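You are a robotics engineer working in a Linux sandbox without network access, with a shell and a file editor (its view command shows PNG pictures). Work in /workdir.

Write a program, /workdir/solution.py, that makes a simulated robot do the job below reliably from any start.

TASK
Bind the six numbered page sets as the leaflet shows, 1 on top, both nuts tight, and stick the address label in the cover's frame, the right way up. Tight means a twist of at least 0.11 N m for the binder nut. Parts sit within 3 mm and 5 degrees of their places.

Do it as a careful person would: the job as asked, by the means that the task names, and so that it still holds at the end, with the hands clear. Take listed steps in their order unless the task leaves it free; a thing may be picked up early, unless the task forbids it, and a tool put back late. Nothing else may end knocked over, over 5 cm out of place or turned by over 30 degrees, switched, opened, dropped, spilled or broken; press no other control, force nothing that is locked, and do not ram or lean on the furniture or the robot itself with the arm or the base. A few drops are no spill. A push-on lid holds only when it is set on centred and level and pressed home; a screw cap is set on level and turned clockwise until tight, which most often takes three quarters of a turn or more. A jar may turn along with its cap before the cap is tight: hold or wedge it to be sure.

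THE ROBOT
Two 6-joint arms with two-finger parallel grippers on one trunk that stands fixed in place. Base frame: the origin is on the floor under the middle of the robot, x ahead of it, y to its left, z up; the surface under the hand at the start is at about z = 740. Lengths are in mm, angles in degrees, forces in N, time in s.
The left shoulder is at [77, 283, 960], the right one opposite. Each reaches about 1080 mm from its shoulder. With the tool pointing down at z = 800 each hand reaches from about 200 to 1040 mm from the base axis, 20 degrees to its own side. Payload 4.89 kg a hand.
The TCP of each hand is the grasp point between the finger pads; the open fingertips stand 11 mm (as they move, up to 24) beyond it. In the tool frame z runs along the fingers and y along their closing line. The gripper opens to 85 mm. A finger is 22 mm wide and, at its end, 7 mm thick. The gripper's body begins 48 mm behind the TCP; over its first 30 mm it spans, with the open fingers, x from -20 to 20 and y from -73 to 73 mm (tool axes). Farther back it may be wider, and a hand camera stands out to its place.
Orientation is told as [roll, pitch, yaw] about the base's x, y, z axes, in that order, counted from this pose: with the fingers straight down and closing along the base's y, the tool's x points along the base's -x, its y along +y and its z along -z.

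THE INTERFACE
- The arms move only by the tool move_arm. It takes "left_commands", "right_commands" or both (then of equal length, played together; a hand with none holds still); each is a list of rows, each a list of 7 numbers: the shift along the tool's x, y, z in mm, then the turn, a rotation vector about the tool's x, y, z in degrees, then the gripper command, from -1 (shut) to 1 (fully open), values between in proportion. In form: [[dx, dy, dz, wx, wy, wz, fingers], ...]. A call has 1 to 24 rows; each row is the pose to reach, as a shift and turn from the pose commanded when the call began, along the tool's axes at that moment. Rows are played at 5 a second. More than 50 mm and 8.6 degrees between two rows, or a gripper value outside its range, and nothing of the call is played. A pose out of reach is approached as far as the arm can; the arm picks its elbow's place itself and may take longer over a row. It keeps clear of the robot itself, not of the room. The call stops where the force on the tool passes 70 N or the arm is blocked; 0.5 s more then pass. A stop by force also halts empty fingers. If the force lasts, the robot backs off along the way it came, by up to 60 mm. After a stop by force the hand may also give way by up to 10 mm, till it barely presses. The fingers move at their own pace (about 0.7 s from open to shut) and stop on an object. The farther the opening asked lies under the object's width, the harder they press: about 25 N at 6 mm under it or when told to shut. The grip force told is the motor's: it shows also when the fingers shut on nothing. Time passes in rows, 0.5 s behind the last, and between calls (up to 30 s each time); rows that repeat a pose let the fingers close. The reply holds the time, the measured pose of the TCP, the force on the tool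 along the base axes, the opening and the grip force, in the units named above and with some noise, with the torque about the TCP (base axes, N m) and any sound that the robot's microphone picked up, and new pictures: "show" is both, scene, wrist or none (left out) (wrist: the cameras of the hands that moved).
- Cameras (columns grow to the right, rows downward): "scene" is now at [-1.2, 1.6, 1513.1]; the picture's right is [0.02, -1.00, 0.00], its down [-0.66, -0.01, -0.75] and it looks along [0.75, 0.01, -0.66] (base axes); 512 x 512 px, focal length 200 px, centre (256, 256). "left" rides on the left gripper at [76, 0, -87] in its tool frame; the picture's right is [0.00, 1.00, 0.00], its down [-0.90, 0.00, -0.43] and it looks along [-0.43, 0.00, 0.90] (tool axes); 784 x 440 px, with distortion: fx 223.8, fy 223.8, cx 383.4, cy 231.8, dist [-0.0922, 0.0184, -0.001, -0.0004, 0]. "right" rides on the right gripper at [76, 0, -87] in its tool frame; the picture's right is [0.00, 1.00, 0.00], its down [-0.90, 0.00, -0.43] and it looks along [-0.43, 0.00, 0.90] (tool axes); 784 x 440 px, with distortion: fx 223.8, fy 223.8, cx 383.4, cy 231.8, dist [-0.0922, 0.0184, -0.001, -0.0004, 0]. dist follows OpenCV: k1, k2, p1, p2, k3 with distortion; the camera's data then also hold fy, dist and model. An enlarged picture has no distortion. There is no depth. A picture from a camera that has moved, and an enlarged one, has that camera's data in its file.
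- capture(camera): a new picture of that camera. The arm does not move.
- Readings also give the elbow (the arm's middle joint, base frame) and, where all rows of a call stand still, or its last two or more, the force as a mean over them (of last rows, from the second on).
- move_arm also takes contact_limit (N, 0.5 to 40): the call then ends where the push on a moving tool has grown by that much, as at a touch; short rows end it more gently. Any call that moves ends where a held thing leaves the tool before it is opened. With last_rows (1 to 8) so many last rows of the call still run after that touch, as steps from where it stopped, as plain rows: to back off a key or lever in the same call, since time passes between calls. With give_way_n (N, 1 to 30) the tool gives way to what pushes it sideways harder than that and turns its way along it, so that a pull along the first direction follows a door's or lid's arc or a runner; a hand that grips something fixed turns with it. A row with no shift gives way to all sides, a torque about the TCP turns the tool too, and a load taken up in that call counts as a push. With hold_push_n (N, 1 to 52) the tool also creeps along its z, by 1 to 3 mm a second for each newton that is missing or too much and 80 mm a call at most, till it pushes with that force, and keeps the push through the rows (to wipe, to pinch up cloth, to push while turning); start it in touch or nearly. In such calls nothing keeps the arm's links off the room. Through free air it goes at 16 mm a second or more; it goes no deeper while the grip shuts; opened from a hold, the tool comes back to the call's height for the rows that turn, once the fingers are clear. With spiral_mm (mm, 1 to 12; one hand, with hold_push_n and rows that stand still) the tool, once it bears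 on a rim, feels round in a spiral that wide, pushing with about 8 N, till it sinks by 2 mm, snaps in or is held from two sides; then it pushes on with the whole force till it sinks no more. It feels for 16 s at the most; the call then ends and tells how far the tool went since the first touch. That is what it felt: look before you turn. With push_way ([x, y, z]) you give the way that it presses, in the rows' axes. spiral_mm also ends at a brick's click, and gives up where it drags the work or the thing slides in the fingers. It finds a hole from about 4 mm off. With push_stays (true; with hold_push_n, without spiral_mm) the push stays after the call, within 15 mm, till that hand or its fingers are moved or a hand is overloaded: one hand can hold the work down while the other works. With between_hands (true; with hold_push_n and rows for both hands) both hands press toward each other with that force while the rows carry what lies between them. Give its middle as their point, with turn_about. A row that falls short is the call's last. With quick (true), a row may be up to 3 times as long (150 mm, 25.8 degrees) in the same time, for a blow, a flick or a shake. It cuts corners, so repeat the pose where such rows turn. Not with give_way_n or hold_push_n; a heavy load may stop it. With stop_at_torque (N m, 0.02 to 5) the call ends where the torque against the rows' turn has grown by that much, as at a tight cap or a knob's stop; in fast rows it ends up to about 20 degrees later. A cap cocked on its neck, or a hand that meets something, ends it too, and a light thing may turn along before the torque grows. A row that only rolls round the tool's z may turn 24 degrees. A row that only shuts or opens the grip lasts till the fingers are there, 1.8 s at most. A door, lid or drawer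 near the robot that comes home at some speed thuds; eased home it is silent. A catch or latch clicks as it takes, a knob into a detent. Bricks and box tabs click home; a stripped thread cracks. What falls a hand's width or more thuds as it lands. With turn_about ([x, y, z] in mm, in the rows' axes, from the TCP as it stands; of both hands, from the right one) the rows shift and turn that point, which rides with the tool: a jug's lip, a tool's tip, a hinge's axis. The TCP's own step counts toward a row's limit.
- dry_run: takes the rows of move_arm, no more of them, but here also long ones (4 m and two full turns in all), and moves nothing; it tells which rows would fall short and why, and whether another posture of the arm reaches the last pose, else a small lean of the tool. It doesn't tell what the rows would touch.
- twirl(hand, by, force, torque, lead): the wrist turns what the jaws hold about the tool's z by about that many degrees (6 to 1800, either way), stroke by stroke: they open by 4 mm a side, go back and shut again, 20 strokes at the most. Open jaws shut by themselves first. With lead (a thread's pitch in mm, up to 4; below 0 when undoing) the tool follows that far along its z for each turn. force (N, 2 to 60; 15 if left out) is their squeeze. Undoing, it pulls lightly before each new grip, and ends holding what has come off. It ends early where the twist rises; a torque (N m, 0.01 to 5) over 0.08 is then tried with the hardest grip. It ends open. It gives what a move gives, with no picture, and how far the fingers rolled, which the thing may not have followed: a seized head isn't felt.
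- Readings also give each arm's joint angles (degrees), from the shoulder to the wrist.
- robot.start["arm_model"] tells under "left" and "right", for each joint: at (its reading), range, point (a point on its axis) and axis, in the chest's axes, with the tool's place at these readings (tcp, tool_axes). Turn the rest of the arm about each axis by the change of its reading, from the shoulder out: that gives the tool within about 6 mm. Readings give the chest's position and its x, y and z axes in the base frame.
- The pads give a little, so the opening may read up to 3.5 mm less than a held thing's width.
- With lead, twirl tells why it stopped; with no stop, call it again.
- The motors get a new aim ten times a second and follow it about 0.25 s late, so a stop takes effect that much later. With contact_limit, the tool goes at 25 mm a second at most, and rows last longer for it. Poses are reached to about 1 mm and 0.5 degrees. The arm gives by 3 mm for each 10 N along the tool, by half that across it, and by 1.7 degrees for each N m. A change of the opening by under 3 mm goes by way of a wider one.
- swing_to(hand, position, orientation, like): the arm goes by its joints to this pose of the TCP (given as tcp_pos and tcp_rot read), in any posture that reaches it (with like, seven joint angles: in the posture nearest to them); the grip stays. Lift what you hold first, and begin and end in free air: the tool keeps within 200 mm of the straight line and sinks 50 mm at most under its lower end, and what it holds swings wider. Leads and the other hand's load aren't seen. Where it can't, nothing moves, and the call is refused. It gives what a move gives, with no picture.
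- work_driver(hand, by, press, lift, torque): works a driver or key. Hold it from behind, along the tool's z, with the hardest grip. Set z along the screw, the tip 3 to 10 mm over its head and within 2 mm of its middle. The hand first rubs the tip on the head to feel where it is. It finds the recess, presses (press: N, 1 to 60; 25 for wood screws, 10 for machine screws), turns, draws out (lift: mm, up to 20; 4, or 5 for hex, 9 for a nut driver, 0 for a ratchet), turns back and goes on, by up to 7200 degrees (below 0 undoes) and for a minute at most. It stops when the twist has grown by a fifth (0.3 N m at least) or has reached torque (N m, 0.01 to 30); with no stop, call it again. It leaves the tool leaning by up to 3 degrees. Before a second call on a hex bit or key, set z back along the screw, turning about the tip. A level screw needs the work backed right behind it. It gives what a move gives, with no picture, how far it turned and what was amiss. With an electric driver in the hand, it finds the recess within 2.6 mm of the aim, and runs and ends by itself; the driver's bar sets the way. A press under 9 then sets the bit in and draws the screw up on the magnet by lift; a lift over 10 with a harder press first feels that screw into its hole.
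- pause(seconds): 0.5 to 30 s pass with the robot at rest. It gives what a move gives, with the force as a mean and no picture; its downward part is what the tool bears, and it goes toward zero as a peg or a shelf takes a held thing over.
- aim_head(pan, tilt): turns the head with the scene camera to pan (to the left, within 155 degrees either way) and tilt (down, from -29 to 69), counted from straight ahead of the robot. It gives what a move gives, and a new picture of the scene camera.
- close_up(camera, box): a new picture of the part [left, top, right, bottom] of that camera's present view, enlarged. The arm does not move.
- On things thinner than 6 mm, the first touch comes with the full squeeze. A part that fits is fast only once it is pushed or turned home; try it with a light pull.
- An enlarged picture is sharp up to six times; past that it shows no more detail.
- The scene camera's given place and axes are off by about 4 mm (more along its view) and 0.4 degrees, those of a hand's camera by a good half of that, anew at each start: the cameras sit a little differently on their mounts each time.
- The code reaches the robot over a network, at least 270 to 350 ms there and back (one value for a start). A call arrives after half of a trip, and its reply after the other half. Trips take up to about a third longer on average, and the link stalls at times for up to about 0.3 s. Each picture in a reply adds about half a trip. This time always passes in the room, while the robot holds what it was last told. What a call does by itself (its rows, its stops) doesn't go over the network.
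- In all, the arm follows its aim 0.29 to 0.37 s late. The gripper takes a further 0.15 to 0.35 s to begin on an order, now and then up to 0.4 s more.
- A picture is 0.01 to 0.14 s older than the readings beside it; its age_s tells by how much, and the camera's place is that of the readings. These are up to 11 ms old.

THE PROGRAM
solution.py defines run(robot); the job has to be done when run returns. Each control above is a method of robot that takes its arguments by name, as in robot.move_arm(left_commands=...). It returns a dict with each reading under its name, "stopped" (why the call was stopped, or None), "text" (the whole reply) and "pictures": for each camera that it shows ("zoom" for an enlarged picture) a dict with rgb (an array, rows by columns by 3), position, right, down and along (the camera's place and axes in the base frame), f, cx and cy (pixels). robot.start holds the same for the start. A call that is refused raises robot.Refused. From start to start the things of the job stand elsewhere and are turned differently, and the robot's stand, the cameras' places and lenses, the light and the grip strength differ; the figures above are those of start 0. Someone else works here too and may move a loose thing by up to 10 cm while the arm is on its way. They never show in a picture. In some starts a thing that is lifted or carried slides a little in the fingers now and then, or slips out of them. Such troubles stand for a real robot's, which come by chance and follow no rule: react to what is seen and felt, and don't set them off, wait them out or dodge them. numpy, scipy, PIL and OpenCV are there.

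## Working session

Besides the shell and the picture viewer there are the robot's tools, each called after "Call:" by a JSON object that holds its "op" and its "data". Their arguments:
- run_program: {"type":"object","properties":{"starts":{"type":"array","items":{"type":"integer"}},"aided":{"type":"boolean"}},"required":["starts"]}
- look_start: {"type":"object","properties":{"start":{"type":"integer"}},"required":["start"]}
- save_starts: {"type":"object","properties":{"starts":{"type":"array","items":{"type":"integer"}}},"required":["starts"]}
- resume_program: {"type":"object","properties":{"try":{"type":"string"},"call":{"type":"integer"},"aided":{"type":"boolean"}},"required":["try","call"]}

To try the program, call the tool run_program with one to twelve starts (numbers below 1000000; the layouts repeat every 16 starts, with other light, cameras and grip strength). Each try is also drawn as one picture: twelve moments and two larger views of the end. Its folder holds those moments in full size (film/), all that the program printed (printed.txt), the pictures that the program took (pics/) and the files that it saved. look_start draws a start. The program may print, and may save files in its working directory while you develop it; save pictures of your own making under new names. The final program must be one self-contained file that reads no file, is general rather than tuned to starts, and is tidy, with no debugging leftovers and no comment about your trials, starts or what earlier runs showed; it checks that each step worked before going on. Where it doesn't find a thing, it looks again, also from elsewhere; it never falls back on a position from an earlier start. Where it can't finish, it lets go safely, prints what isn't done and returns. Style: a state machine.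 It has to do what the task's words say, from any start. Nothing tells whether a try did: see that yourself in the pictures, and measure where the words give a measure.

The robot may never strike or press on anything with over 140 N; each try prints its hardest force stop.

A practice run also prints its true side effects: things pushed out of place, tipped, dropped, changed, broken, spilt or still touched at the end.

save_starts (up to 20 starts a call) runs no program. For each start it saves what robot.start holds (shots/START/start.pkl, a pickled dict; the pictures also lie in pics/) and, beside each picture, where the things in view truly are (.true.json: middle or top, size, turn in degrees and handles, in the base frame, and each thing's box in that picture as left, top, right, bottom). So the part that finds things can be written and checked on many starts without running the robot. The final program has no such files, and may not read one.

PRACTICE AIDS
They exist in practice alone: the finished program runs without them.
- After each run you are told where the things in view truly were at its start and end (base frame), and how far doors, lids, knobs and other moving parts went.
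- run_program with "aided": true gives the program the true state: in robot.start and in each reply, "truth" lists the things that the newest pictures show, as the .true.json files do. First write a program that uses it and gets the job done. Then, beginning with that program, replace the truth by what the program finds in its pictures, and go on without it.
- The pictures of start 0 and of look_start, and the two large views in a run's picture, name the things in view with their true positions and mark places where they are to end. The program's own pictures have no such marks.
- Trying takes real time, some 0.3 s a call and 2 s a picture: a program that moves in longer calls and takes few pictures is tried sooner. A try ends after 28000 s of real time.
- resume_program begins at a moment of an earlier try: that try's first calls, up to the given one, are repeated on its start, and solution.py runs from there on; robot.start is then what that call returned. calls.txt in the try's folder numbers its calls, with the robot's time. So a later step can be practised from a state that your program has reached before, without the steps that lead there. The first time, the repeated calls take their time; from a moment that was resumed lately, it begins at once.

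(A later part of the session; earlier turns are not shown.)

Call:
{"op": "run_program", "data": {"starts": [49,50,52,55,56,58,60,62,63,65,73,77], "aided": true}}

```text
start 49: the program ran to its end; ended at 2510 s after 1517 calls; force stops 0; side effects: none; picture: runs/039_start49/film.png
truly, at the start (base frame, mm): red page set middle [805.0, 390.0, 839.0], turned -90.0 degrees; orange page set middle [907.0, 390.0, 851.0], turned -90.0 degrees; yellow page set middle [737.0, 390.0, 831.0], turned -90.0 degrees; green page set middle [873.0, 390.0, 847.0], turned -90.0 degrees; blue page set middle [771.0, 390.0, 835.0], turned -90.0 degrees; purple page set middle [839.0, 390.0, 843.0], turned -90.0 degrees; front cover middle [941.0, 390.0, 846.0], turned -90.0 degrees; address label middle [835.0, -320.0, 815.0], turned -69.0 degrees; binder nut middle [751.0, -171.0, 746.0], turned -49.0 degrees; binder nut middle [740.0, -16.0, 746.0], turned -126.0 degrees; post binder middle [860.0, 100.0, 818.0], turned -90.0 degrees
truly, at the end (base frame, mm): red page set middle [850.0, 101.0, 816.0], turned -92.0 degrees; orange page set middle [850.0, 102.0, 814.0], turned -92.0 degrees; yellow page set middle [850.0, 102.0, 811.0], turned -92.0 degrees; green page set middle [850.0, 102.0, 809.0], turned -92.0 degrees; blue page set middle [850.0, 101.0, 807.0], turned -92.0 degrees; purple page set middle [850.0, 101.0, 804.0], turned -92.0 degrees; front cover middle [859.0, 101.0, 818.0], turned -92.0 degrees; address label middle [843.0, 102.0, 819.0], turned -91.0 degrees; clamp bar middle [921.0, 100.0, 824.0], turned 89.0 degrees; binder nut middle [920.0, 59.0, 834.0], turned -127.0 degrees; binder nut middle [922.0, 139.0,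 834.0], turned 98.0 degrees
pick_sheet: stopped in row 8 (left hand): the held thing left the tool; the commanded pose is now the measured one
The part has slipped out of the fingers.
pick_sheet: the fingers met something over the rack
The binder is bound and labelled.

start 50: the program ran to its end; ended at 1395 s after 752 calls; force stops 0; side effects: none; picture: runs/039_start50/film.png
truly, at the start (base frame, mm): red page set middle [755.0, 340.0, 839.0], turned -90.0 degrees; orange page set middle [857.0, 340.0, 851.0], turned -90.0 degrees; yellow page set middle [687.0, 340.0, 831.0], turned -90.0 degrees; green page set middle [823.0, 340.0, 847.0], turned -90.0 degrees; blue page set middle [721.0, 340.0, 835.0], turned -90.0 degrees; purple page set middle [789.0, 340.0, 843.0], turned -90.0 degrees; front cover middle [891.0, 340.0, 846.0], turned -90.0 degrees; address label middle [855.0, -332.0, 815.0], turned -94.0 degrees; clamp bar middle [688.0, 8.0, 744.0], turned -98.0 degrees; binder nut middle [933.0, -111.0, 746.0], turned -97.0 degrees; binder nut middle [792.0, -148.0, 746.0], turned 69.0 degrees
truly, at the end (base frame, mm): red page set middle [801.0, 51.0, 816.0], turned -91.0 degrees; orange page set middle [801.0, 51.0, 814.0], turned -91.0 degrees; yellow page set middle [800.0, 51.0, 811.0], turned -91.0 degrees; green page set middle [801.0, 51.0, 809.0], turned -91.0 degrees; blue page set middle [801.0, 51.0, 807.0], turned -91.0 degrees; purple page set middle [801.0, 51.0, 804.0], turned -91.0 degrees; front cover middle [810.0, 51.0, 818.0], turned -91.0 degrees; address label middle [794.0, 51.0, 819.0], turned -91.0 degrees; clamp bar middle [872.0, 50.0, 824.0], turned -91.0 degrees; binder nut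 middle [872.0, 89.0, 834.0], turned 142.0 degrees; binder nut middle [871.0, 9.0, 834.0], turned 19.0 degrees
set_nut: stopped in row 1 (right hand): the held thing left the tool; the commanded pose is now the measured one
The part has slipped out of the fingers.
The binder is bound and labelled.

start 52: the program ran to its end; ended at 1311 s after 679 calls; force stops 0; side effects: none; picture: runs/039_start52/film.png
truly, at the start (base frame, mm): red page set middle [755.0, 290.0, 839.0], turned -90.0 degrees; orange page set middle [857.0, 290.0, 851.0], turned -90.0 degrees; yellow page set middle [687.0, 290.0, 831.0], turned -90.0 degrees; green page set middle [823.0, 290.0, 847.0], turned -90.0 degrees; blue page set middle [721.0, 290.0, 835.0], turned -90.0 degrees; purple page set middle [789.0, 290.0, 843.0], turned -90.0 degrees; front cover middle [891.0, 290.0, 846.0], turned -90.0 degrees; address label middle [872.0, -302.0, 815.0], turned -59.0 degrees; clamp bar middle [772.0, -367.0, 744.0], turned -105.0 degrees; binder nut middle [679.0, -270.0, 746.0], turned 58.0 degrees; binder nut middle [678.0, -109.0, 746.0], turned 84.0 degrees; post binder middle [810.0, 0.0, 818.0], turned -90.0 degrees
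truly, at the end (base frame, mm): red page set middle [797.0, 1.0, 816.0], turned -92.0 degrees; orange page set middle [798.0, 1.0, 814.0], turned -92.0 degrees; yellow page set middle [798.0, 0.0, 811.0], turned -91.0 degrees; green page set middle [798.0, 0.0, 809.0], turned -91.0 degrees; blue page set middle [798.0, 1.0, 807.0], turned -92.0 degrees; purple page set middle [798.0, 1.0, 804.0], turned -92.0 degrees; front cover middle [807.0, 0.0, 818.0], turned -92.0 degrees; address label middle [792.0, 0.0, 819.0], turned -92.0 degrees; clamp bar middle [868.0, -1.0, 824.0], turned -92.0 degrees; binder nut middle [870.0, 39.0, 834.0], turned -18.0 degrees; binder nut middle [868.0, -41.0, 834.0], turned -2.0 degrees
The binder is bound and labelled.

start 55: the program ran to its end; ended at 6221 s after 4304 calls; force stops 0; side effects: none; picture: runs/039_start55/film.png
truly, at the start (base frame, mm): red page set middle [755.0, 340.0, 839.0], turned -90.0 degrees; orange page set middle [857.0, 340.0, 851.0], turned -90.0 degrees; yellow page set middle [687.0, 340.0, 831.0], turned -90.0 degrees; green page set middle [823.0, 340.0, 847.0], turned -90.0 degrees; blue page set middle [721.0, 340.0, 835.0], turned -90.0 degrees; purple page set middle [789.0, 340.0, 843.0], turned -90.0 degrees; front cover middle [891.0, 340.0, 846.0], turned -90.0 degrees; address label middle [771.0, -290.0, 815.0], turned -98.0 degrees; clamp bar middle [705.0, 33.0, 744.0], turned 58.0 degrees; binder nut middle [778.0, -123.0, 746.0], turned 94.0 degrees; binder nut middle [726.0, -78.0, 746.0], turned -35.0 degrees; post binder middle [810.0, 50.0, 818.0], turned -90.0 degrees; label feeder middle [820.0, -297.0, 777.0], turned -98.0 degrees
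truly, at the end (base frame, mm): red page set middle [789.0, 50.0, 816.0], turned -92.0 degrees; orange page set middle [789.0, 51.0, 814.0], turned -92.0 degrees; yellow page set middle [789.0, 51.0, 811.0], turned -92.0 degrees; green page set middle [789.0, 51.0, 809.0], turned -92.0 degrees; blue page set middle [790.0, 51.0, 807.0], turned -92.0 degrees; purple page set middle [789.0, 51.0, 804.0], turned -92.0 degrees; front cover middle [798.0, 51.0, 818.0], turned -92.0 degrees; address label middle [771.0, -290.0, 815.0], turned -98.0 degrees; clamp bar middle [860.0, 48.0, 824.0], turned 88.0 degrees; binder nut middle [861.0, 89.0, 834.0], turned 18.0 degrees; binder nut middle [859.0, 9.0, 834.0], turned 167.0 degrees
turn_nut: the nut turns without getting tight
turn_nut: the nut turns without getting tight
turn_nut: the nut turns without getting tight
turn_nut: the nut turns without getting tight
Not done: tightening a nut, label

start 56: the program ran to its end; ended at 1439 s after 754 calls; force stops 0; side effects: none; picture: runs/039_start56/film.png
truly, at the start (base frame, mm): red page set middle [755.0, 340.0, 839.0], turned -90.0 degrees; orange page set middle [857.0, 340.0, 851.0], turned -90.0 degrees; yellow page set middle [687.0, 340.0, 831.0], turned -90.0 degrees; green page set middle [823.0, 340.0, 847.0], turned -90.0 degrees; blue page set middle [721.0, 340.0, 835.0], turned -90.0 degrees; purple page set middle [789.0, 340.0, 843.0], turned -90.0 degrees; front cover middle [891.0, 340.0, 846.0], turned -90.0 degrees; address label middle [851.0, -256.0, 815.0], turned -104.0 degrees; clamp bar middle [682.0, -250.0, 744.0], turned -51.0 degrees; binder nut middle [889.0, -137.0, 746.0], turned -102.0 degrees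; binder nut middle [722.0, -109.0, 746.0], turned 57.0 degrees; post binder middle [810.0, 50.0, 818.0], turned -90.0 degrees
truly, at the end (base frame, mm): red page set middle [801.0, 50.0, 816.0], turned -91.0 degrees; orange page set middle [800.0, 50.0, 814.0], turned -91.0 degrees; yellow page set middle [801.0, 50.0, 811.0], turned -91.0 degrees; green page set middle [801.0, 51.0, 809.0], turned -91.0 degrees; blue page set middle [801.0, 51.0, 807.0], turned -91.0 degrees; purple page set middle [801.0, 50.0, 804.0], turned -91.0 degrees; front cover middle [810.0, 51.0, 818.0], turned -91.0 degrees; address label middle [793.0, 51.0, 819.0], turned -91.0 degrees; clamp bar middle [871.0, 49.0, 824.0], turned 89.0 degrees; binder nut middle [872.0, 89.0, 834.0], turned 119.0 degrees; binder nut middle [871.0, 9.0, 834.0], turned -33.0 degrees
The binder is bound and labelled.

start 58: the program ran to its end; ended at 1184 s after 608 calls; force stops 0; side effects: none; picture: runs/039_start58/film.png
truly, at the start (base frame, mm): red page set middle [755.0, 90.0, 839.0], turned -90.0 degrees; orange page set middle [857.0, 90.0, 851.0], turned -90.0 degrees; yellow page set middle [687.0, 90.0, 831.0], turned -90.0 degrees; green page set middle [823.0, 90.0, 847.0], turned -90.0 degrees; blue page set middle [721.0, 90.0, 835.0], turned -90.0 degrees; purple page set middle [789.0, 90.0, 843.0], turned -90.0 degrees; front cover middle [891.0, 90.0, 846.0], turned -90.0 degrees; address label middle [743.0, -595.0, 815.0], turned -75.0 degrees; clamp bar middle [931.0, -78.0, 744.0], turned 104.0 degrees; binder nut middle [843.0, -450.0, 746.0], turned -95.0 degrees; binder nut middle [765.0, -377.0, 746.0], turned 75.0 degrees; post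 binder middle [810.0, -200.0, 818.0], turned -90.0 degrees
truly, at the end (base frame, mm): red page set middle [802.0, -201.0, 816.0], turned -90.0 degrees; orange page set middle [802.0, -202.0, 814.0], turned -90.0 degrees; yellow page set middle [803.0, -202.0, 811.0], turned -90.0 degrees; green page set middle [802.0, -202.0, 809.0], turned -90.0 degrees; blue page set middle [802.0, -202.0, 807.0], turned -90.0 degrees; purple page set middle [802.0, -202.0, 804.0], turned -90.0 degrees; front cover middle [812.0, -201.0, 818.0], turned -90.0 degrees; address label middle [797.0, -202.0, 819.0], turned -91.0 degrees; clamp bar middle [873.0, -203.0, 824.0], turned 90.0 degrees; binder nut middle [873.0, -162.0, 834.0], turned 169.0 degrees; binder nut middle [873.0, -242.0, 834.0], turned -16.0 degrees
The binder is bound and labelled.

start 60: the program ran to its end; ended at 1503 s after 767 calls; force stops 0; side effects: none; picture: runs/039_start60/film.png
truly, at the start (base frame, mm): red page set middle [755.0, 340.0, 839.0], turned -90.0 degrees; orange page set middle [857.0, 340.0, 851.0], turned -90.0 degrees; yellow page set middle [687.0, 340.0, 831.0], turned -90.0 degrees; green page set middle [823.0, 340.0, 847.0], turned -90.0 degrees; blue page set middle [721.0, 340.0, 835.0], turned -90.0 degrees; purple page set middle [789.0, 340.0, 843.0], turned -90.0 degrees; front cover middle [891.0, 340.0, 846.0], turned -90.0 degrees; address label middle [876.0, -253.0, 815.0], turned -89.0 degrees; clamp bar middle [752.0, -115.0, 744.0], turned 1.0 degrees; binder nut middle [832.0, -223.0, 746.0], turned 29.0 degrees; binder nut middle [715.0, -287.0, 746.0], turned 124.0 degrees
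truly, at the end (base frame, mm): red page set middle [803.0, 49.0, 816.0], turned -90.0 degrees; orange page set middle [803.0, 49.0, 814.0], turned -90.0 degrees; yellow page set middle [803.0, 49.0, 811.0], turned -90.0 degrees; green page set middle [803.0, 49.0, 809.0], turned -90.0 degrees; blue page set middle [803.0, 49.0, 807.0], turned -90.0 degrees; purple page set middle [803.0, 48.0, 804.0], turned -90.0 degrees; front cover middle [812.0, 49.0, 818.0], turned -90.0 degrees; address label middle [794.0, 46.0, 819.0], turned -91.0 degrees; clamp bar middle [874.0, 49.0, 824.0], turned 90.0 degrees; binder nut middle [874.0, 9.0, 834.0], turned -45.0 degrees; binder nut middle [874.0, 89.0, 834.0], turned 38.0 degrees
inspect: the label does not lie in the middle of the frame
inspect: the label does not lie in the middle of the frame
inspect: the label does not lie in the middle of the frame
inspect: the label does not lie in the middle of the frame
Not done: label

start 62: the program ran to its end; ended at 1164 s after 615 calls; force stops 0; side effects: none; picture: runs/039_start62/film.png
truly, at the start (base frame, mm): red page set middle [805.0, 190.0, 839.0], turned -90.0 degrees; orange page set middle [907.0, 190.0, 851.0], turned -90.0 degrees; yellow page set middle [737.0, 190.0, 831.0], turned -90.0 degrees; green page set middle [873.0, 190.0, 847.0], turned -90.0 degrees; blue page set middle [771.0, 190.0, 835.0], turned -90.0 degrees; purple page set middle [839.0, 190.0, 843.0], turned -90.0 degrees; front cover middle [941.0, 190.0, 846.0], turned -90.0 degrees; address label middle [724.0, -498.0, 815.0], turned -78.0 degrees; clamp bar middle [945.0, -340.0, 744.0], turned 67.0 degrees; binder nut middle [702.0, -345.0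, 746.0], turned 89.0 degrees; binder nut middle [806.0, -264.0, 746.0], turned -93.0 degrees; post binder middle [860.0, -100.0, 818.0], turned -90.0 degrees
truly, at the end (base frame, mm): red page set middle [851.0, -99.0, 816.0], turned -90.0 degrees; orange page set middle [851.0, -98.0, 814.0], turned -90.0 degrees; yellow page set middle [851.0, -100.0, 811.0], turned -90.0 degrees; green page set middle [851.0, -100.0, 809.0], turned -90.0 degrees; blue page set middle [850.0, -99.0, 807.0], turned -90.0 degrees; purple page set middle [851.0, -99.0, 804.0], turned -90.0 degrees; front cover middle [859.0, -100.0, 818.0], turned -90.0 degrees; address label middle [843.0, -99.0, 819.0], turned -90.0 degrees; clamp bar middle [921.0, -99.0, 824.0], turned 90.0 degrees; binder nut middle [922.0, -139.0, 834.0], turned 20.0 degrees; binder nut middle [922.0, -59.0, 834.0], turned 171.0 degrees
set_bar: the clamp bar does not go over the post
The binder is bound and labelled.

start 63: the program ran to its end; ended at 1243 s after 630 calls; force stops 0; side effects: none; picture: runs/039_start63/film.png
truly, at the start (base frame, mm): red page set middle [755.0, 190.0, 839.0], turned -90.0 degrees; orange page set middle [857.0, 190.0, 851.0], turned -90.0 degrees; yellow page set middle [687.0, 190.0, 831.0], turned -90.0 degrees; green page set middle [823.0, 190.0, 847.0], turned -90.0 degrees; blue page set middle [721.0, 190.0, 835.0], turned -90.0 degrees; purple page set middle [789.0, 190.0, 843.0], turned -90.0 degrees; front cover middle [891.0, 190.0, 846.0], turned -90.0 degrees; address label middle [846.0, -418.0, 815.0], turned -75.0 degrees; clamp bar middle [707.0, -574.0, 744.0], turned -107.0 degrees; binder nut middle [771.0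, -440.0, 746.0], turned -177.0 degrees; binder nut middle [771.0, -379.0, 746.0], turned 120.0 degrees; label feeder middle [894.0, -405.0, 777.0], turned -75.0 degrees; post binder middle [810.0, -100.0, 818.0], turned -90.0 degrees
truly, at the end (base frame, mm): red page set middle [802.0, -102.0, 816.0], turned -90.0 degrees; orange page set middle [802.0, -101.0, 814.0], turned -90.0 degrees; yellow page set middle [802.0, -102.0, 811.0], turned -90.0 degrees; green page set middle [803.0, -101.0, 809.0], turned -90.0 degrees; blue page set middle [802.0, -101.0, 807.0], turned -90.0 degrees; purple page set middle [803.0, -101.0, 804.0], turned -90.0 degrees; front cover middle [811.0, -102.0, 818.0], turned -90.0 degrees; address label middle [796.0, -103.0, 819.0], turned -91.0 degrees; clamp bar middle [873.0, -102.0, 824.0], turned -90.0 degrees; binder nut middle [873.0, -62.0, 834.0], turned 114.0 degrees; binder nut middle [873.0, -142.0, 834.0], turned 40.0 degrees
The binder is bound and labelled.

start 65: the program ran to its end; ended at 156 s after 83 calls; force stops 0; side effects: none; picture: runs/039_start65/film.png
truly, at the start (base frame, mm): red page set middle [805.0, 390.0, 839.0], turned -90.0 degrees; orange page set middle [907.0, 390.0, 851.0], turned -90.0 degrees; yellow page set middle [737.0, 390.0, 831.0], turned -90.0 degrees; green page set middle [873.0, 390.0, 847.0], turned -90.0 degrees; blue page set middle [771.0, 390.0, 835.0], turned -90.0 degrees; purple page set middle [839.0, 390.0, 843.0], turned -90.0 degrees; front cover middle [941.0, 390.0, 846.0], turned -90.0 degrees; address label middle [835.0, -320.0, 815.0], turned -69.0 degrees; clamp bar middle [1001.0, 57.0, 744.0], turned 109.0 degrees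; binder nut middle [751.0, -171.0, 746.0], turned -49.0 degrees; binder nut middle [740.0, -16.0, 746.0], turned -126.0 degrees; post binder middle [860.0, 100.0, 818.0], turned -90.0 degrees
truly, at the end (base frame, mm): red page set middle [805.0, 390.0, 839.0], turned -90.0 degrees; orange page set middle [907.0, 390.0, 851.0], turned -90.0 degrees; yellow page set middle [737.0, 390.0, 831.0], turned -90.0 degrees; green page set middle [873.0, 390.0, 847.0], turned -90.0 degrees; blue page set middle [831.0, 65.0, 807.0], turned -73.0 degrees; purple page set middle [853.0, 99.0, 804.0], turned -90.0 degrees; front cover middle [941.0, 390.0, 846.0], turned -90.0 degrees; address label middle [835.0, -320.0, 815.0], turned -69.0 degrees; clamp bar middle [1001.0, 57.0, 744.0], turned 109.0 degrees; binder nut middle [751.0, -171.0, 746.0], turned -49.0 degrees; binder nut middle [740.0, -16.0, 746.0], turned -126.0 degrees
thread_sheet: the sheet's holes are not in sight
thread_sheet: the part in hand met something
thread_sheet: the part in hand met something
thread_sheet: the part in hand met something
Not done: page set 5, page set 4, page set 3, page set 2, page set 1, front cover, clamp bar, nut, nut, label

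start 73: the program ran to its end; ended at 1161 s after 608 calls; force stops 0; side effects: none; picture: runs/039_start73/film.png
truly, at the start (base frame, mm): red page set middle [755.0, 290.0, 839.0], turned -90.0 degrees; orange page set middle [857.0, 290.0, 851.0], turned -90.0 degrees; yellow page set middle [687.0, 290.0, 831.0], turned -90.0 degrees; green page set middle [823.0, 290.0, 847.0], turned -90.0 degrees; blue page set middle [721.0, 290.0, 835.0], turned -90.0 degrees; purple page set middle [789.0, 290.0, 843.0], turned -90.0 degrees; front cover middle [891.0, 290.0, 846.0], turned -90.0 degrees; address label middle [874.0, -375.0, 815.0], turned -105.0 degrees; clamp bar middle [712.0, -232.0, 744.0], turned 72.0 degrees; binder nut middle [816.0, -231.0, 746.0], turned -80.0 degrees; binder nut middle [752.0, -390.0, 746.0], turned -8.0 degrees
truly, at the end (base frame, mm): red page set middle [801.0, 2.0, 816.0], turned -91.0 degrees; orange page set middle [801.0, 0.0, 814.0], turned -90.0 degrees; yellow page set middle [801.0, 0.0, 811.0], turned -90.0 degrees; green page set middle [800.0, 2.0, 809.0], turned -91.0 degrees; blue page set middle [801.0, 1.0, 807.0], turned -90.0 degrees; purple page set middle [801.0, 1.0, 804.0], turned -90.0 degrees; front cover middle [810.0, 0.0, 818.0], turned -91.0 degrees; address label middle [795.0, -1.0, 819.0], turned -92.0 degrees; clamp bar middle [871.0, 1.0, 824.0], turned 90.0 degrees; binder nut middle [872.0, 40.0, 834.0], turned -155.0 degrees; binder nut middle [871.0, -40.0, 834.0], turned -65.0 degrees
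thread_sheet: the sheet's holes are not in sight
The binder is bound and labelled.

start 77: the program ran to its end; ended at 1905 s after 1033 calls; force stops 0; side effects: none; picture: runs/039_start77/film.png
truly, at the start (base frame, mm): red page set middle [755.0, 290.0, 839.0], turned -90.0 degrees; orange page set middle [857.0, 290.0, 851.0], turned -90.0 degrees; yellow page set middle [687.0, 290.0, 831.0], turned -90.0 degrees; green page set middle [823.0, 290.0, 847.0], turned -90.0 degrees; blue page set middle [721.0, 290.0, 835.0], turned -90.0 degrees; purple page set middle [789.0, 290.0, 843.0], turned -90.0 degrees; front cover middle [891.0, 290.0, 846.0], turned -90.0 degrees; address label middle [786.0, -387.0, 815.0], turned -98.0 degrees; clamp bar middle [656.0, -106.0, 744.0], turned -123.0 degrees; binder nut middle [846.0, -174.0, 746.0], turned -74.0 degrees; binder nut middle [850.0, -261.0, 746.0], turned -40.0 degrees; post binder middle [810.0, 0.0, 818.0], turned -90.0 degrees
truly, at the end (base frame, mm): red page set middle [800.0, 2.0, 816.0], turned -91.0 degrees; orange page set middle [801.0, 1.0, 814.0], turned -91.0 degrees; yellow page set middle [801.0, 1.0, 811.0], turned -91.0 degrees; green page set middle [801.0, 1.0, 809.0], turned -91.0 degrees; blue page set middle [801.0, 1.0, 807.0], turned -91.0 degrees; purple page set middle [801.0, 2.0, 804.0], turned -90.0 degrees; front cover middle [809.0, 0.0, 818.0], turned -90.0 degrees; address label middle [794.0, 0.0, 819.0], turned -91.0 degrees; clamp bar middle [872.0, 1.0, 824.0], turned -91.0 degrees; binder nut middle [872.0, 41.0, 834.0], turned 163.0 degrees; binder nut middle [871.0, -39.0, 834.0], turned -127.0 degrees
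The binder is bound and labelled.
```

```bash
cd /workdir; for n in 58 62 52 77 49 55; do echo "--- $n"; grep -E "creep|== turn_nut|# probe [-1]|probe free" runs/039_start$n/log.txt | awk '/== turn/{printf "\n"; next} /probe/{printf "\n%s", $0; next} {printf "%s:%d:%.2f ", $3,$4,$5}' | cut -c1-330 | head -16; echo; done
```

```text
--- 58

-1:2177:0.04 -1:2182:0.04 -1:2187:0.07 -1:2192:0.11 -1:2197:0.10 -1:2202:0.10 -1:2207:0.11 -1:2212:0.10 -1:2217:0.14 -1:2222:0.12 -1:2227:0.16 -1:2232:0.17 -1:2237:0.17 -1:2242:0.22 
1:2200:0.07 1:2205:0.05 1:2210:0.08 1:2215:0.08 1:2220:0.08 1:2225:0.13 1:2230:0.13 1:2235:0.15 1:2240:0.18 1:2245:0.20 
-1:2247:0.19 
   # probe free 0.015
   # probe 1 1.5 -0.038 -0.047 [-0.4 -0.1  0.1]
   # probe 1 3 -0.045 -0.042 [-0.1  0.4  0.5]
   # probe free -0.008
   # probe -1 1.5 -0.052 -0.085 [-1.4  4.   1.8]
   # probe -1 3 -0.075 -0.09 [-1.3  5.2  0.8]

--- 62

-1:2185:0.07 -1:2190:0.05 -1:2195:0.07 -1:2200:0.07 -1:2205:0.05 -1:2210:0.10 -1:2215:0.06 -1:2220:0.11 -1:2225:0.15 -1:2230:0.12 -1:2235:0.15 -1:2240:0.15 -1:2245:0.14 -1:2250:0.20 
1:2189:0.05 1:2194:0.06 1:2199:0.03 1:2204:0.07 1:2209:0.09 1:2214:0.11 1:2219:0.12 1:2224:0.14 1:2229:0.15 1:2234:0.19 
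-1:2255:0.17 -1:2260:0.19 
   # probe free -0.002
   # probe 1 1.5 -0.02 -0.07 [0.6 0.2 0.7]
   # probe 1 3 -0.043 -0.036 [-1.   0.5  2.3]
   # probe free -0.003
   # probe -1 1.5 0.066 -0.021 [ 0.7 -3.9  0. ]
   # probe -1 3 0.089 0.014 [-0.5 -3.7  0.3]

--- 52

-1:2172:0.05 -1:2177:0.04 -1:2182:0.05 -1:2187:0.07 -1:2192:0.09 -1:2197:0.08 -1:2202:0.12 -1:2207:0.13 -1:2212:0.15 -1:2217:0.17 -1:2222:0.17 -1:2227:0.23 
1:2198:0.06 1:2203:0.10 1:2208:0.07 1:2213:0.07 1:2218:0.12 1:2223:0.12 1:2228:0.13 1:2233:0.14 1:2238:0.18 
-1:2232:0.07 -1:2237:0.03 -1:2242:-0.02 -1:2247:0.09 -1:2252:0.15 -1:2257:0.20 
1:2243:0.14 1:2248:0.13 1:2253:0.12 1:2258:0.09 1:2263:0.05 1:2268:-0.05 1:2273:0.12 1:2278:0.17 1:2283:0.23 
-1:2262:0.13 -1:2267:0.15 -1:2272:0.11 -1:2277:0.00 -1:2282:-0.04 -1:2287:0.09 -1:2292:0.22 
1:2288:0.23 
   # probe free -0.003
   # probe 1 1.5 0.085 0.052 [-0.7 -0.8 -0.9]
   # probe 1 3 0.09 0.055 [-0.5 -0.9 -0.2]
   # probe free 0.022
   # probe -1 1.5 0.005 -0.023 [-0.2  0.1 -1.1]
   # probe -1 3 0.086 0.081 [ 1.2 -2.7 -0.2]

--- 77

-1:2089:0.09 -1:2094:0.09 -1:2099:0.12 -1:2104:0.10 -1:2109:0.10 -1:2114:0.10 -1:2119:0.09 -1:2124:0.05 -1:2129:0.03 -1:2134:0.04 -1:2139:0.02 -1:2177:0.02 -1:2182:-0.01 -1:2187:0.04 -1:2196:0.04 -1:2201:0.05 -1:2206:0.07 -1:2211:0.11 -1:2216:0.07 -1:2221:0.07 -1:2226:0.11 -1:2231:0.08 -1:2236:0.12 -1:2241:0.14 -1:2246:0.18 
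1:2199:0.06 1:2204:0.09 1:2209:0.09 1:2214:0.12 1:2219:0.10 1:2224:0.12 1:2229:0.12 1:2234:0.11 1:2239:0.03 1:2244:0.09 1:2249:0.05 1:2254:-0.02 1:2259:-0.01 1:2264:0.14 1:2269:0.19 
-1:2251:0.12 -1:2256:0.14 -1:2261:0.12 -1:2266:0.12 -1:2271:0.09 -1:2276:0.10 -1:2281:0.06 -1:2286:0.05 -1:2291:0.05 -1:2296:0.17 -1:2301:0.19 
1:2274:0.04 1:2279:-0.01 1:2284:0.01 1:2291:0.16 1:2296:0.20 
-1:2306:-0.05 -1:2311:0.16 -1:2316:0.19 
1:2301:0.11 1:2306:0.10 1:2311:0.04 1:2316:-0.04 1:2321:0.09 1:2326:0.16 1:2331:0.19 
-1:2321:0.00 -1:2326:-0.01 -1:2331:0.18 
1:2336:0.14 1:2341:0.14 1:2346:0.11 1:2351:0.06 1:2356:0.00 1:2361:0.05 1:2366:0.18 
-1:2336:0.03 -1:2341:-0.06 -1:2346:0.14 -1:2351:0.19 
1:2371:0.14 1:2376:0.15 1:2381:0.11 1:2386:0.10 1:2391:0.04 1:2396:-0.05 1:2401:0.14 1:2406:0.20 
-1:2356:0.01 -1:2361:-0.01 -1:2366:-0.04 -1:2374:0.15 -1:2379:0.18 -1:2384:0.17 -1:2389:0.18 
1:2411:0.16 1:2416:0.07 1:2421:0.13 1:2426:0.10 1:2431:0.01 1:2436:0.01 1:2441:0.05 1:2446:-0.05 1:2451:0.05 1:2456:0.22 
-1:2394:0.12 -1:2399:0.05 -1:2404:-0.01 -1:2409:0.04 -1:2414:0.22 
1:2461:0.21 
   # probe free -0.0

--- 49

-1:2203:0.05 -1:2208:0.05 -1:2213:0.07 -1:2218:0.06 -1:2223:0.10 -1:2228:0.11 -1:2233:0.06 -1:2238:0.06 -1:2243:0.07 -1:2248:0.00 -1:2253:-0.04 -1:2258:-0.03 -1:2265:0.13 -1:2270:0.11 -1:2275:0.13 -1:2280:0.08 -1:2285:0.03 -1:2290:-0.04 -1:2295:-0.06 -1:2303:0.10 -1:2308:0.15 -1:2313:0.13 -1:2318:0.14 -1:2323:0.12 -1:2328:0.13 -
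1:2202:0.06 1:2207:0.07 1:2212:0.08 1:2217:0.09 1:2222:0.06 1:2227:0.07 1:2232:0.05 1:2237:0.03 1:2242:-0.04 1:2247:0.04 1:2252:0.09 1:2257:0.11 1:2262:0.10 1:2267:0.14 1:2272:0.16 1:2277:0.19 
-1:2486:0.13 -1:2491:0.11 -1:2496:0.11 -1:2501:0.10 -1:2506:0.10 -1:2511:0.02 -1:2516:-0.04 -1:2521:-0.03 -1:2529:0.11 -1:2534:0.15 -1:2539:0.17 -1:2544:0.16 -1:2549:0.14 -1:2554:0.11 -1:2559:0.07 -1:2564:0.00 -1:2569:-0.04 -1:2574:0.06 -1:2579:0.19 
1:2282:0.04 1:2287:-0.02 1:2292:-0.04 1:2304:0.16 1:2309:0.15 1:2314:0.13 1:2319:0.13 1:2324:0.11 1:2329:-0.05 1:2334:0.03 1:2339:-0.03 1:2351:0.20 
-1:2584:0.07 -1:2589:0.17 -1:2594:0.16 -1:2599:0.12 -1:2604:0.10 -1:2609:0.12 -1:2614:0.07 -1:2619:0.02 -1:2624:-0.04 -1:2629:-0.06 -1:2636:0.18 
1:2356:0.07 1:2361:-0.04 1:2366:-0.02 1:2371:-0.07 1:2380:0.18 
-1:2641:-0.08 -1:2646:0.15 -1:2651:0.15 -1:2656:0.15 -1:2661:0.13 -1:2666:0.12 -1:2671:0.07 -1:2676:0.02 -1:2681:-0.03 -1:2686:-0.07 -1:2696:0.15 -1:2701:0.16 -1:2706:0.14 -1:2711:0.13 -1:2716:0.13 -1:2721:0.08 -1:2726:-0.01 -1:2731:-0.04 -1:2736:0.06 -1:2741:0.18 -1:2746:0.17 -1:2751:0.14 -1:2756:-0.01 -1:2761:-0.07 -1:2766:0.1
1:2385:0.06 1:2390:0.02 1:2395:-0.06 1:2400:-0.09 1:2409:0.20 
-1:2776:-0.02 -1:2781:-0.09 -1:2786:0.11 -1:2791:0.18 
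1:2414:0.08 1:2419:0.04 1:2424:-0.03 1:2429:-0.07 1:2441:0.19 
-1:2796:-0.02 -1:2801:-0.08 -1:2806:0.12 -1:2811:0.21 
1:2446:0.12 1:2451:0.05 1:2456:-0.00 1:2461:-0.04 1:2466:-0.01 1:2474:0.20 
-1:2816:0.01 -1:2821:-0.07 -1:2826:0.10 -1:2831:0.19 
1:2479:0.09 1:2484:0.05 1:2489:-0.03 1:2494:-0.03 1:2499:-0.05 1:2506:0.13 1:2511:0.14 1:2516:0.16 1:2521:0.12 1:2526:0.12 1:2531:0.05 1:2536:0.00 1:2541:0.10 1:2546:0.15 1:2551:0.15 1:2556:0.14 1:2561:0.09 1:2566:0.09 1:2571:0.05 1:2576:0.03 1:2581:-0.01 1:2586:-0.04 1:2594:0.17 1:2599:0.15 1:2604:0.15 1:2609:0.14 1:2614:0.12 1
-1:2836:0.14 -1:2841:0.19 

--- 55

-1:2192:0.04 -1:2197:0.05 -1:2202:0.05 -1:2207:0.06 -1:2212:0.06 -1:2217:0.10 -1:2222:0.09 -1:2227:0.12 -1:2232:0.11 -1:2237:0.11 -1:2242:0.12 -1:2247:0.08 -1:2252:0.09 -1:2257:0.07 -1:2262:0.06 -1:2267:0.01 -1:2272:-0.02 -1:2277:-0.03 -1:2284:0.07 -1:2289:0.04 -1:2294:0.01 -1:2299:-0.01 -1:2313:0.15 -1:2318:0.11 -1:2323:0.12 -1
1:2203:0.07 1:2208:0.07 1:2213:0.06 1:2218:0.07 1:2223:0.06 1:2228:0.02 1:2233:-0.03 1:2238:-0.02 1:2245:0.07 1:2250:0.07 1:2255:0.10 1:2260:0.10 1:2265:0.14 1:2270:0.13 1:2275:0.11 1:2280:0.14 1:2285:0.06 1:2290:0.03 1:2295:0.01 1:2300:-0.03 1:2314:0.13 1:2319:0.13 1:2324:0.15 1:2329:0.10 1:2334:0.07 1:2339:0.03 1:2344:-0.01 1:
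-1:2760:0.10 -1:2765:0.09 -1:2770:0.05 -1:2775:0.08 -1:2780:0.01 -1:2785:-0.02 -1:2790:0.09 -1:2795:0.14 -1:2800:0.14 -1:2805:0.11 -1:2810:0.11 -1:2815:0.10 -1:2820:0.05 -1:2825:0.02 -1:2830:-0.03 -1:2835:-0.05 -1:2842:0.14 -1:2847:0.13 -1:2852:0.11 -1:2857:0.10 -1:2862:0.13 -1:2867:0.07 -1:2872:0.02 -1:2877:0.10 -1:2882:0.09 -1
1:3002:0.12 1:3007:0.06 1:3012:0.07 1:3017:0.01 1:3022:-0.04 1:3027:-0.07 1:3037:0.16 1:3042:0.15 1:3047:0.14 1:3052:0.13 1:3057:0.04 1:3062:0.03 1:3067:-0.04 1:3083:0.08 1:3088:0.10 1:3093:0.18 1:3098:0.19 
-1:3168:-0.01 -1:3173:-0.05 -1:3178:0.07 -1:3183:0.12 -1:3188:0.14 -1:3193:0.12 -1:3198:0.11 -1:3203:0.10 -1:3208:0.02 -1:3213:-0.01 -1:3218:-0.09 -1:3228:0.14 -1:3233:0.15 -1:3238:0.12 -1:3243:0.13 -1:3248:0.10 -1:3253:0.03 -1:3258:0.01 -1:3263:-0.08 -1:3273:0.17 -1:3278:0.17 -1:3283:0.13 -1:3288:0.14 -1:3293:0.07 -1:3298:0.03 
1:3103:0.16 1:3108:0.13 1:3113:0.10 1:3118:0.11 1:3123:0.03 1:3128:0.01 1:3133:-0.04 1:3146:0.13 1:3151:0.16 1:3156:0.12 1:3161:0.10 1:3166:0.09 1:3171:-0.01 1:3176:-0.01 1:3181:-0.06 1:3191:0.19 
-1:3525:0.10 -1:3530:0.07 -1:3535:0.01 -1:3540:-0.01 -1:3545:-0.08 -1:3554:0.17 -1:3559:0.14 -1:3564:0.13 -1:3569:0.11 -1:3574:0.07 -1:3579:0.07 -1:3584:-0.04 -1:3589:-0.09 -1:3594:0.12 -1:3599:0.14 -1:3604:0.14 -1:3609:0.14 -1:3614:0.12 -1:3619:0.11 -1:3624:0.00 -1:3629:-0.03 -1:3634:-0.05 -1:3646:0.16 -1:3651:0.14 -1:3656:0.15
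-1:3762:0.11 -1:3767:0.06 -1:3772:0.02 -1:3777:0.01 -1:3782:-0.05 -1:3794:0.18 -1:3799:0.13 -1:3804:0.12 -1:3809:0.09 -1:3814:0.04 -1:3819:0.05 -1:3824:-0.03 -1:3829:-0.06 -1:3834:0.04 -1:3841:0.14 -1:3846:0.14 -1:3851:0.09 -1:3856:0.05 -1:3861:0.07 -1:3866:-0.04 -1:3871:-0.01 -1:3876:-0.04 -1:3887:0.18 -1:3892:0.15 -1:3897:0.13
-1:4002:0.13 -1:4007:0.11 -1:4012:0.10 -1:4017:0.02 -1:4022:-0.01 -1:4027:-0.04 -1:4038:0.15 -1:4043:0.13 -1:4048:0.14 -1:4053:0.11 -1:4058:0.09 -1:4063:0.01 -1:4068:-0.02 -1:4073:-0.11 -1:4083:0.18 
1:3196:0.15 1:3201:0.14 1:3206:0.08 1:3211:0.04 1:3216:0.03 1:3221:0.02 1:3239:0.16 1:3244:0.14 1:3249:0.14 1:3254:0.10 1:3259:0.07 1:3264:0.05 1:3269:-0.07 1:3274:-0.06 1:3279:0.14 1:3284:0.15 1:3289:0.15 1:3294:0.17 1:3299:0.15 1:3304:0.13 1:3309:0.01 1:3314:-0.01 1:3319:-0.04 1:3330:0.17 1:3335:0.14 1:3340:0.14 1:3345:0.11 1:
-1:4088:0.14 -1:4093:0.08 -1:4098:0.07 -1:4103:0.01 -1:4108:-0.02 -1:4113:-0.06 -1:4124:0.15 -1:4129:0.16 -1:4134:0.13 -1:4139:0.10 -1:4144:0.10 -1:4149:0.02 -1:4154:-0.04 -1:4159:-0.01 -1:4167:0.17 -1:4172:0.14 -1:4177:0.13 -1:4182:0.13 -1:4187:0.12 -1:4192:0.07 -1:4197:-0.01 -1:4202:-0.07 -1:4207:0.11 -1:4212:0.20 
1:3382:0.18 1:3387:0.16 1:3392:0.12 1:3397:0.11 1:3402:0.05 1:3407:0.06 1:3412:0.00 1:3417:0.01 1:3422:0.06 1:3427:0.15 1:3432:0.15 1:3437:0.13 1:3442:0.08 1:3447:0.01 1:3452:0.01 1:3457:-0.03 1:3473:0.19 
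-1:4217:0.12 -1:4222:0.08 -1:4227:-0.01 -1:4232:-0.03 -1:4237:-0.04 -1:4248:0.18 -1:4253:0.14 -1:4258:0.12 -1:4263:0.08 -1:4268:0.09 -1:4273:-0.01 -1:4278:-0.04 -1:4283:-0.08 -1:4296:0.17 -1:4301:0.14 -1:4306:0.03 -1:4311:0.14 -1:4316:0.10 -1:4321:0.03 -1:4326:-0.02 -1:4331:-0.03 -1:4345:0.19 
1:3478:0.17 1:3483:0.14 1:3488:0.13 1:3493:0.13 1:3498:0.09 1:3503:0.04 1:3508:-0.01 1:3513:-0.01 1:3526:0.17 1:3531:0.15 1:3536:0.09 1:3541:0.06 1:3546:0.04 1:3551:0.01 1:3556:0.01 1:3573:0.17 1:3578:0.18 
-1:4350:0.13 -1:4355:0.08 -1:4360:0.04 -1:4365:0.05 -1:4370:0.01 -1:4375:-0.01 -1:4380:-0.01 -1:4388:0.18 
```

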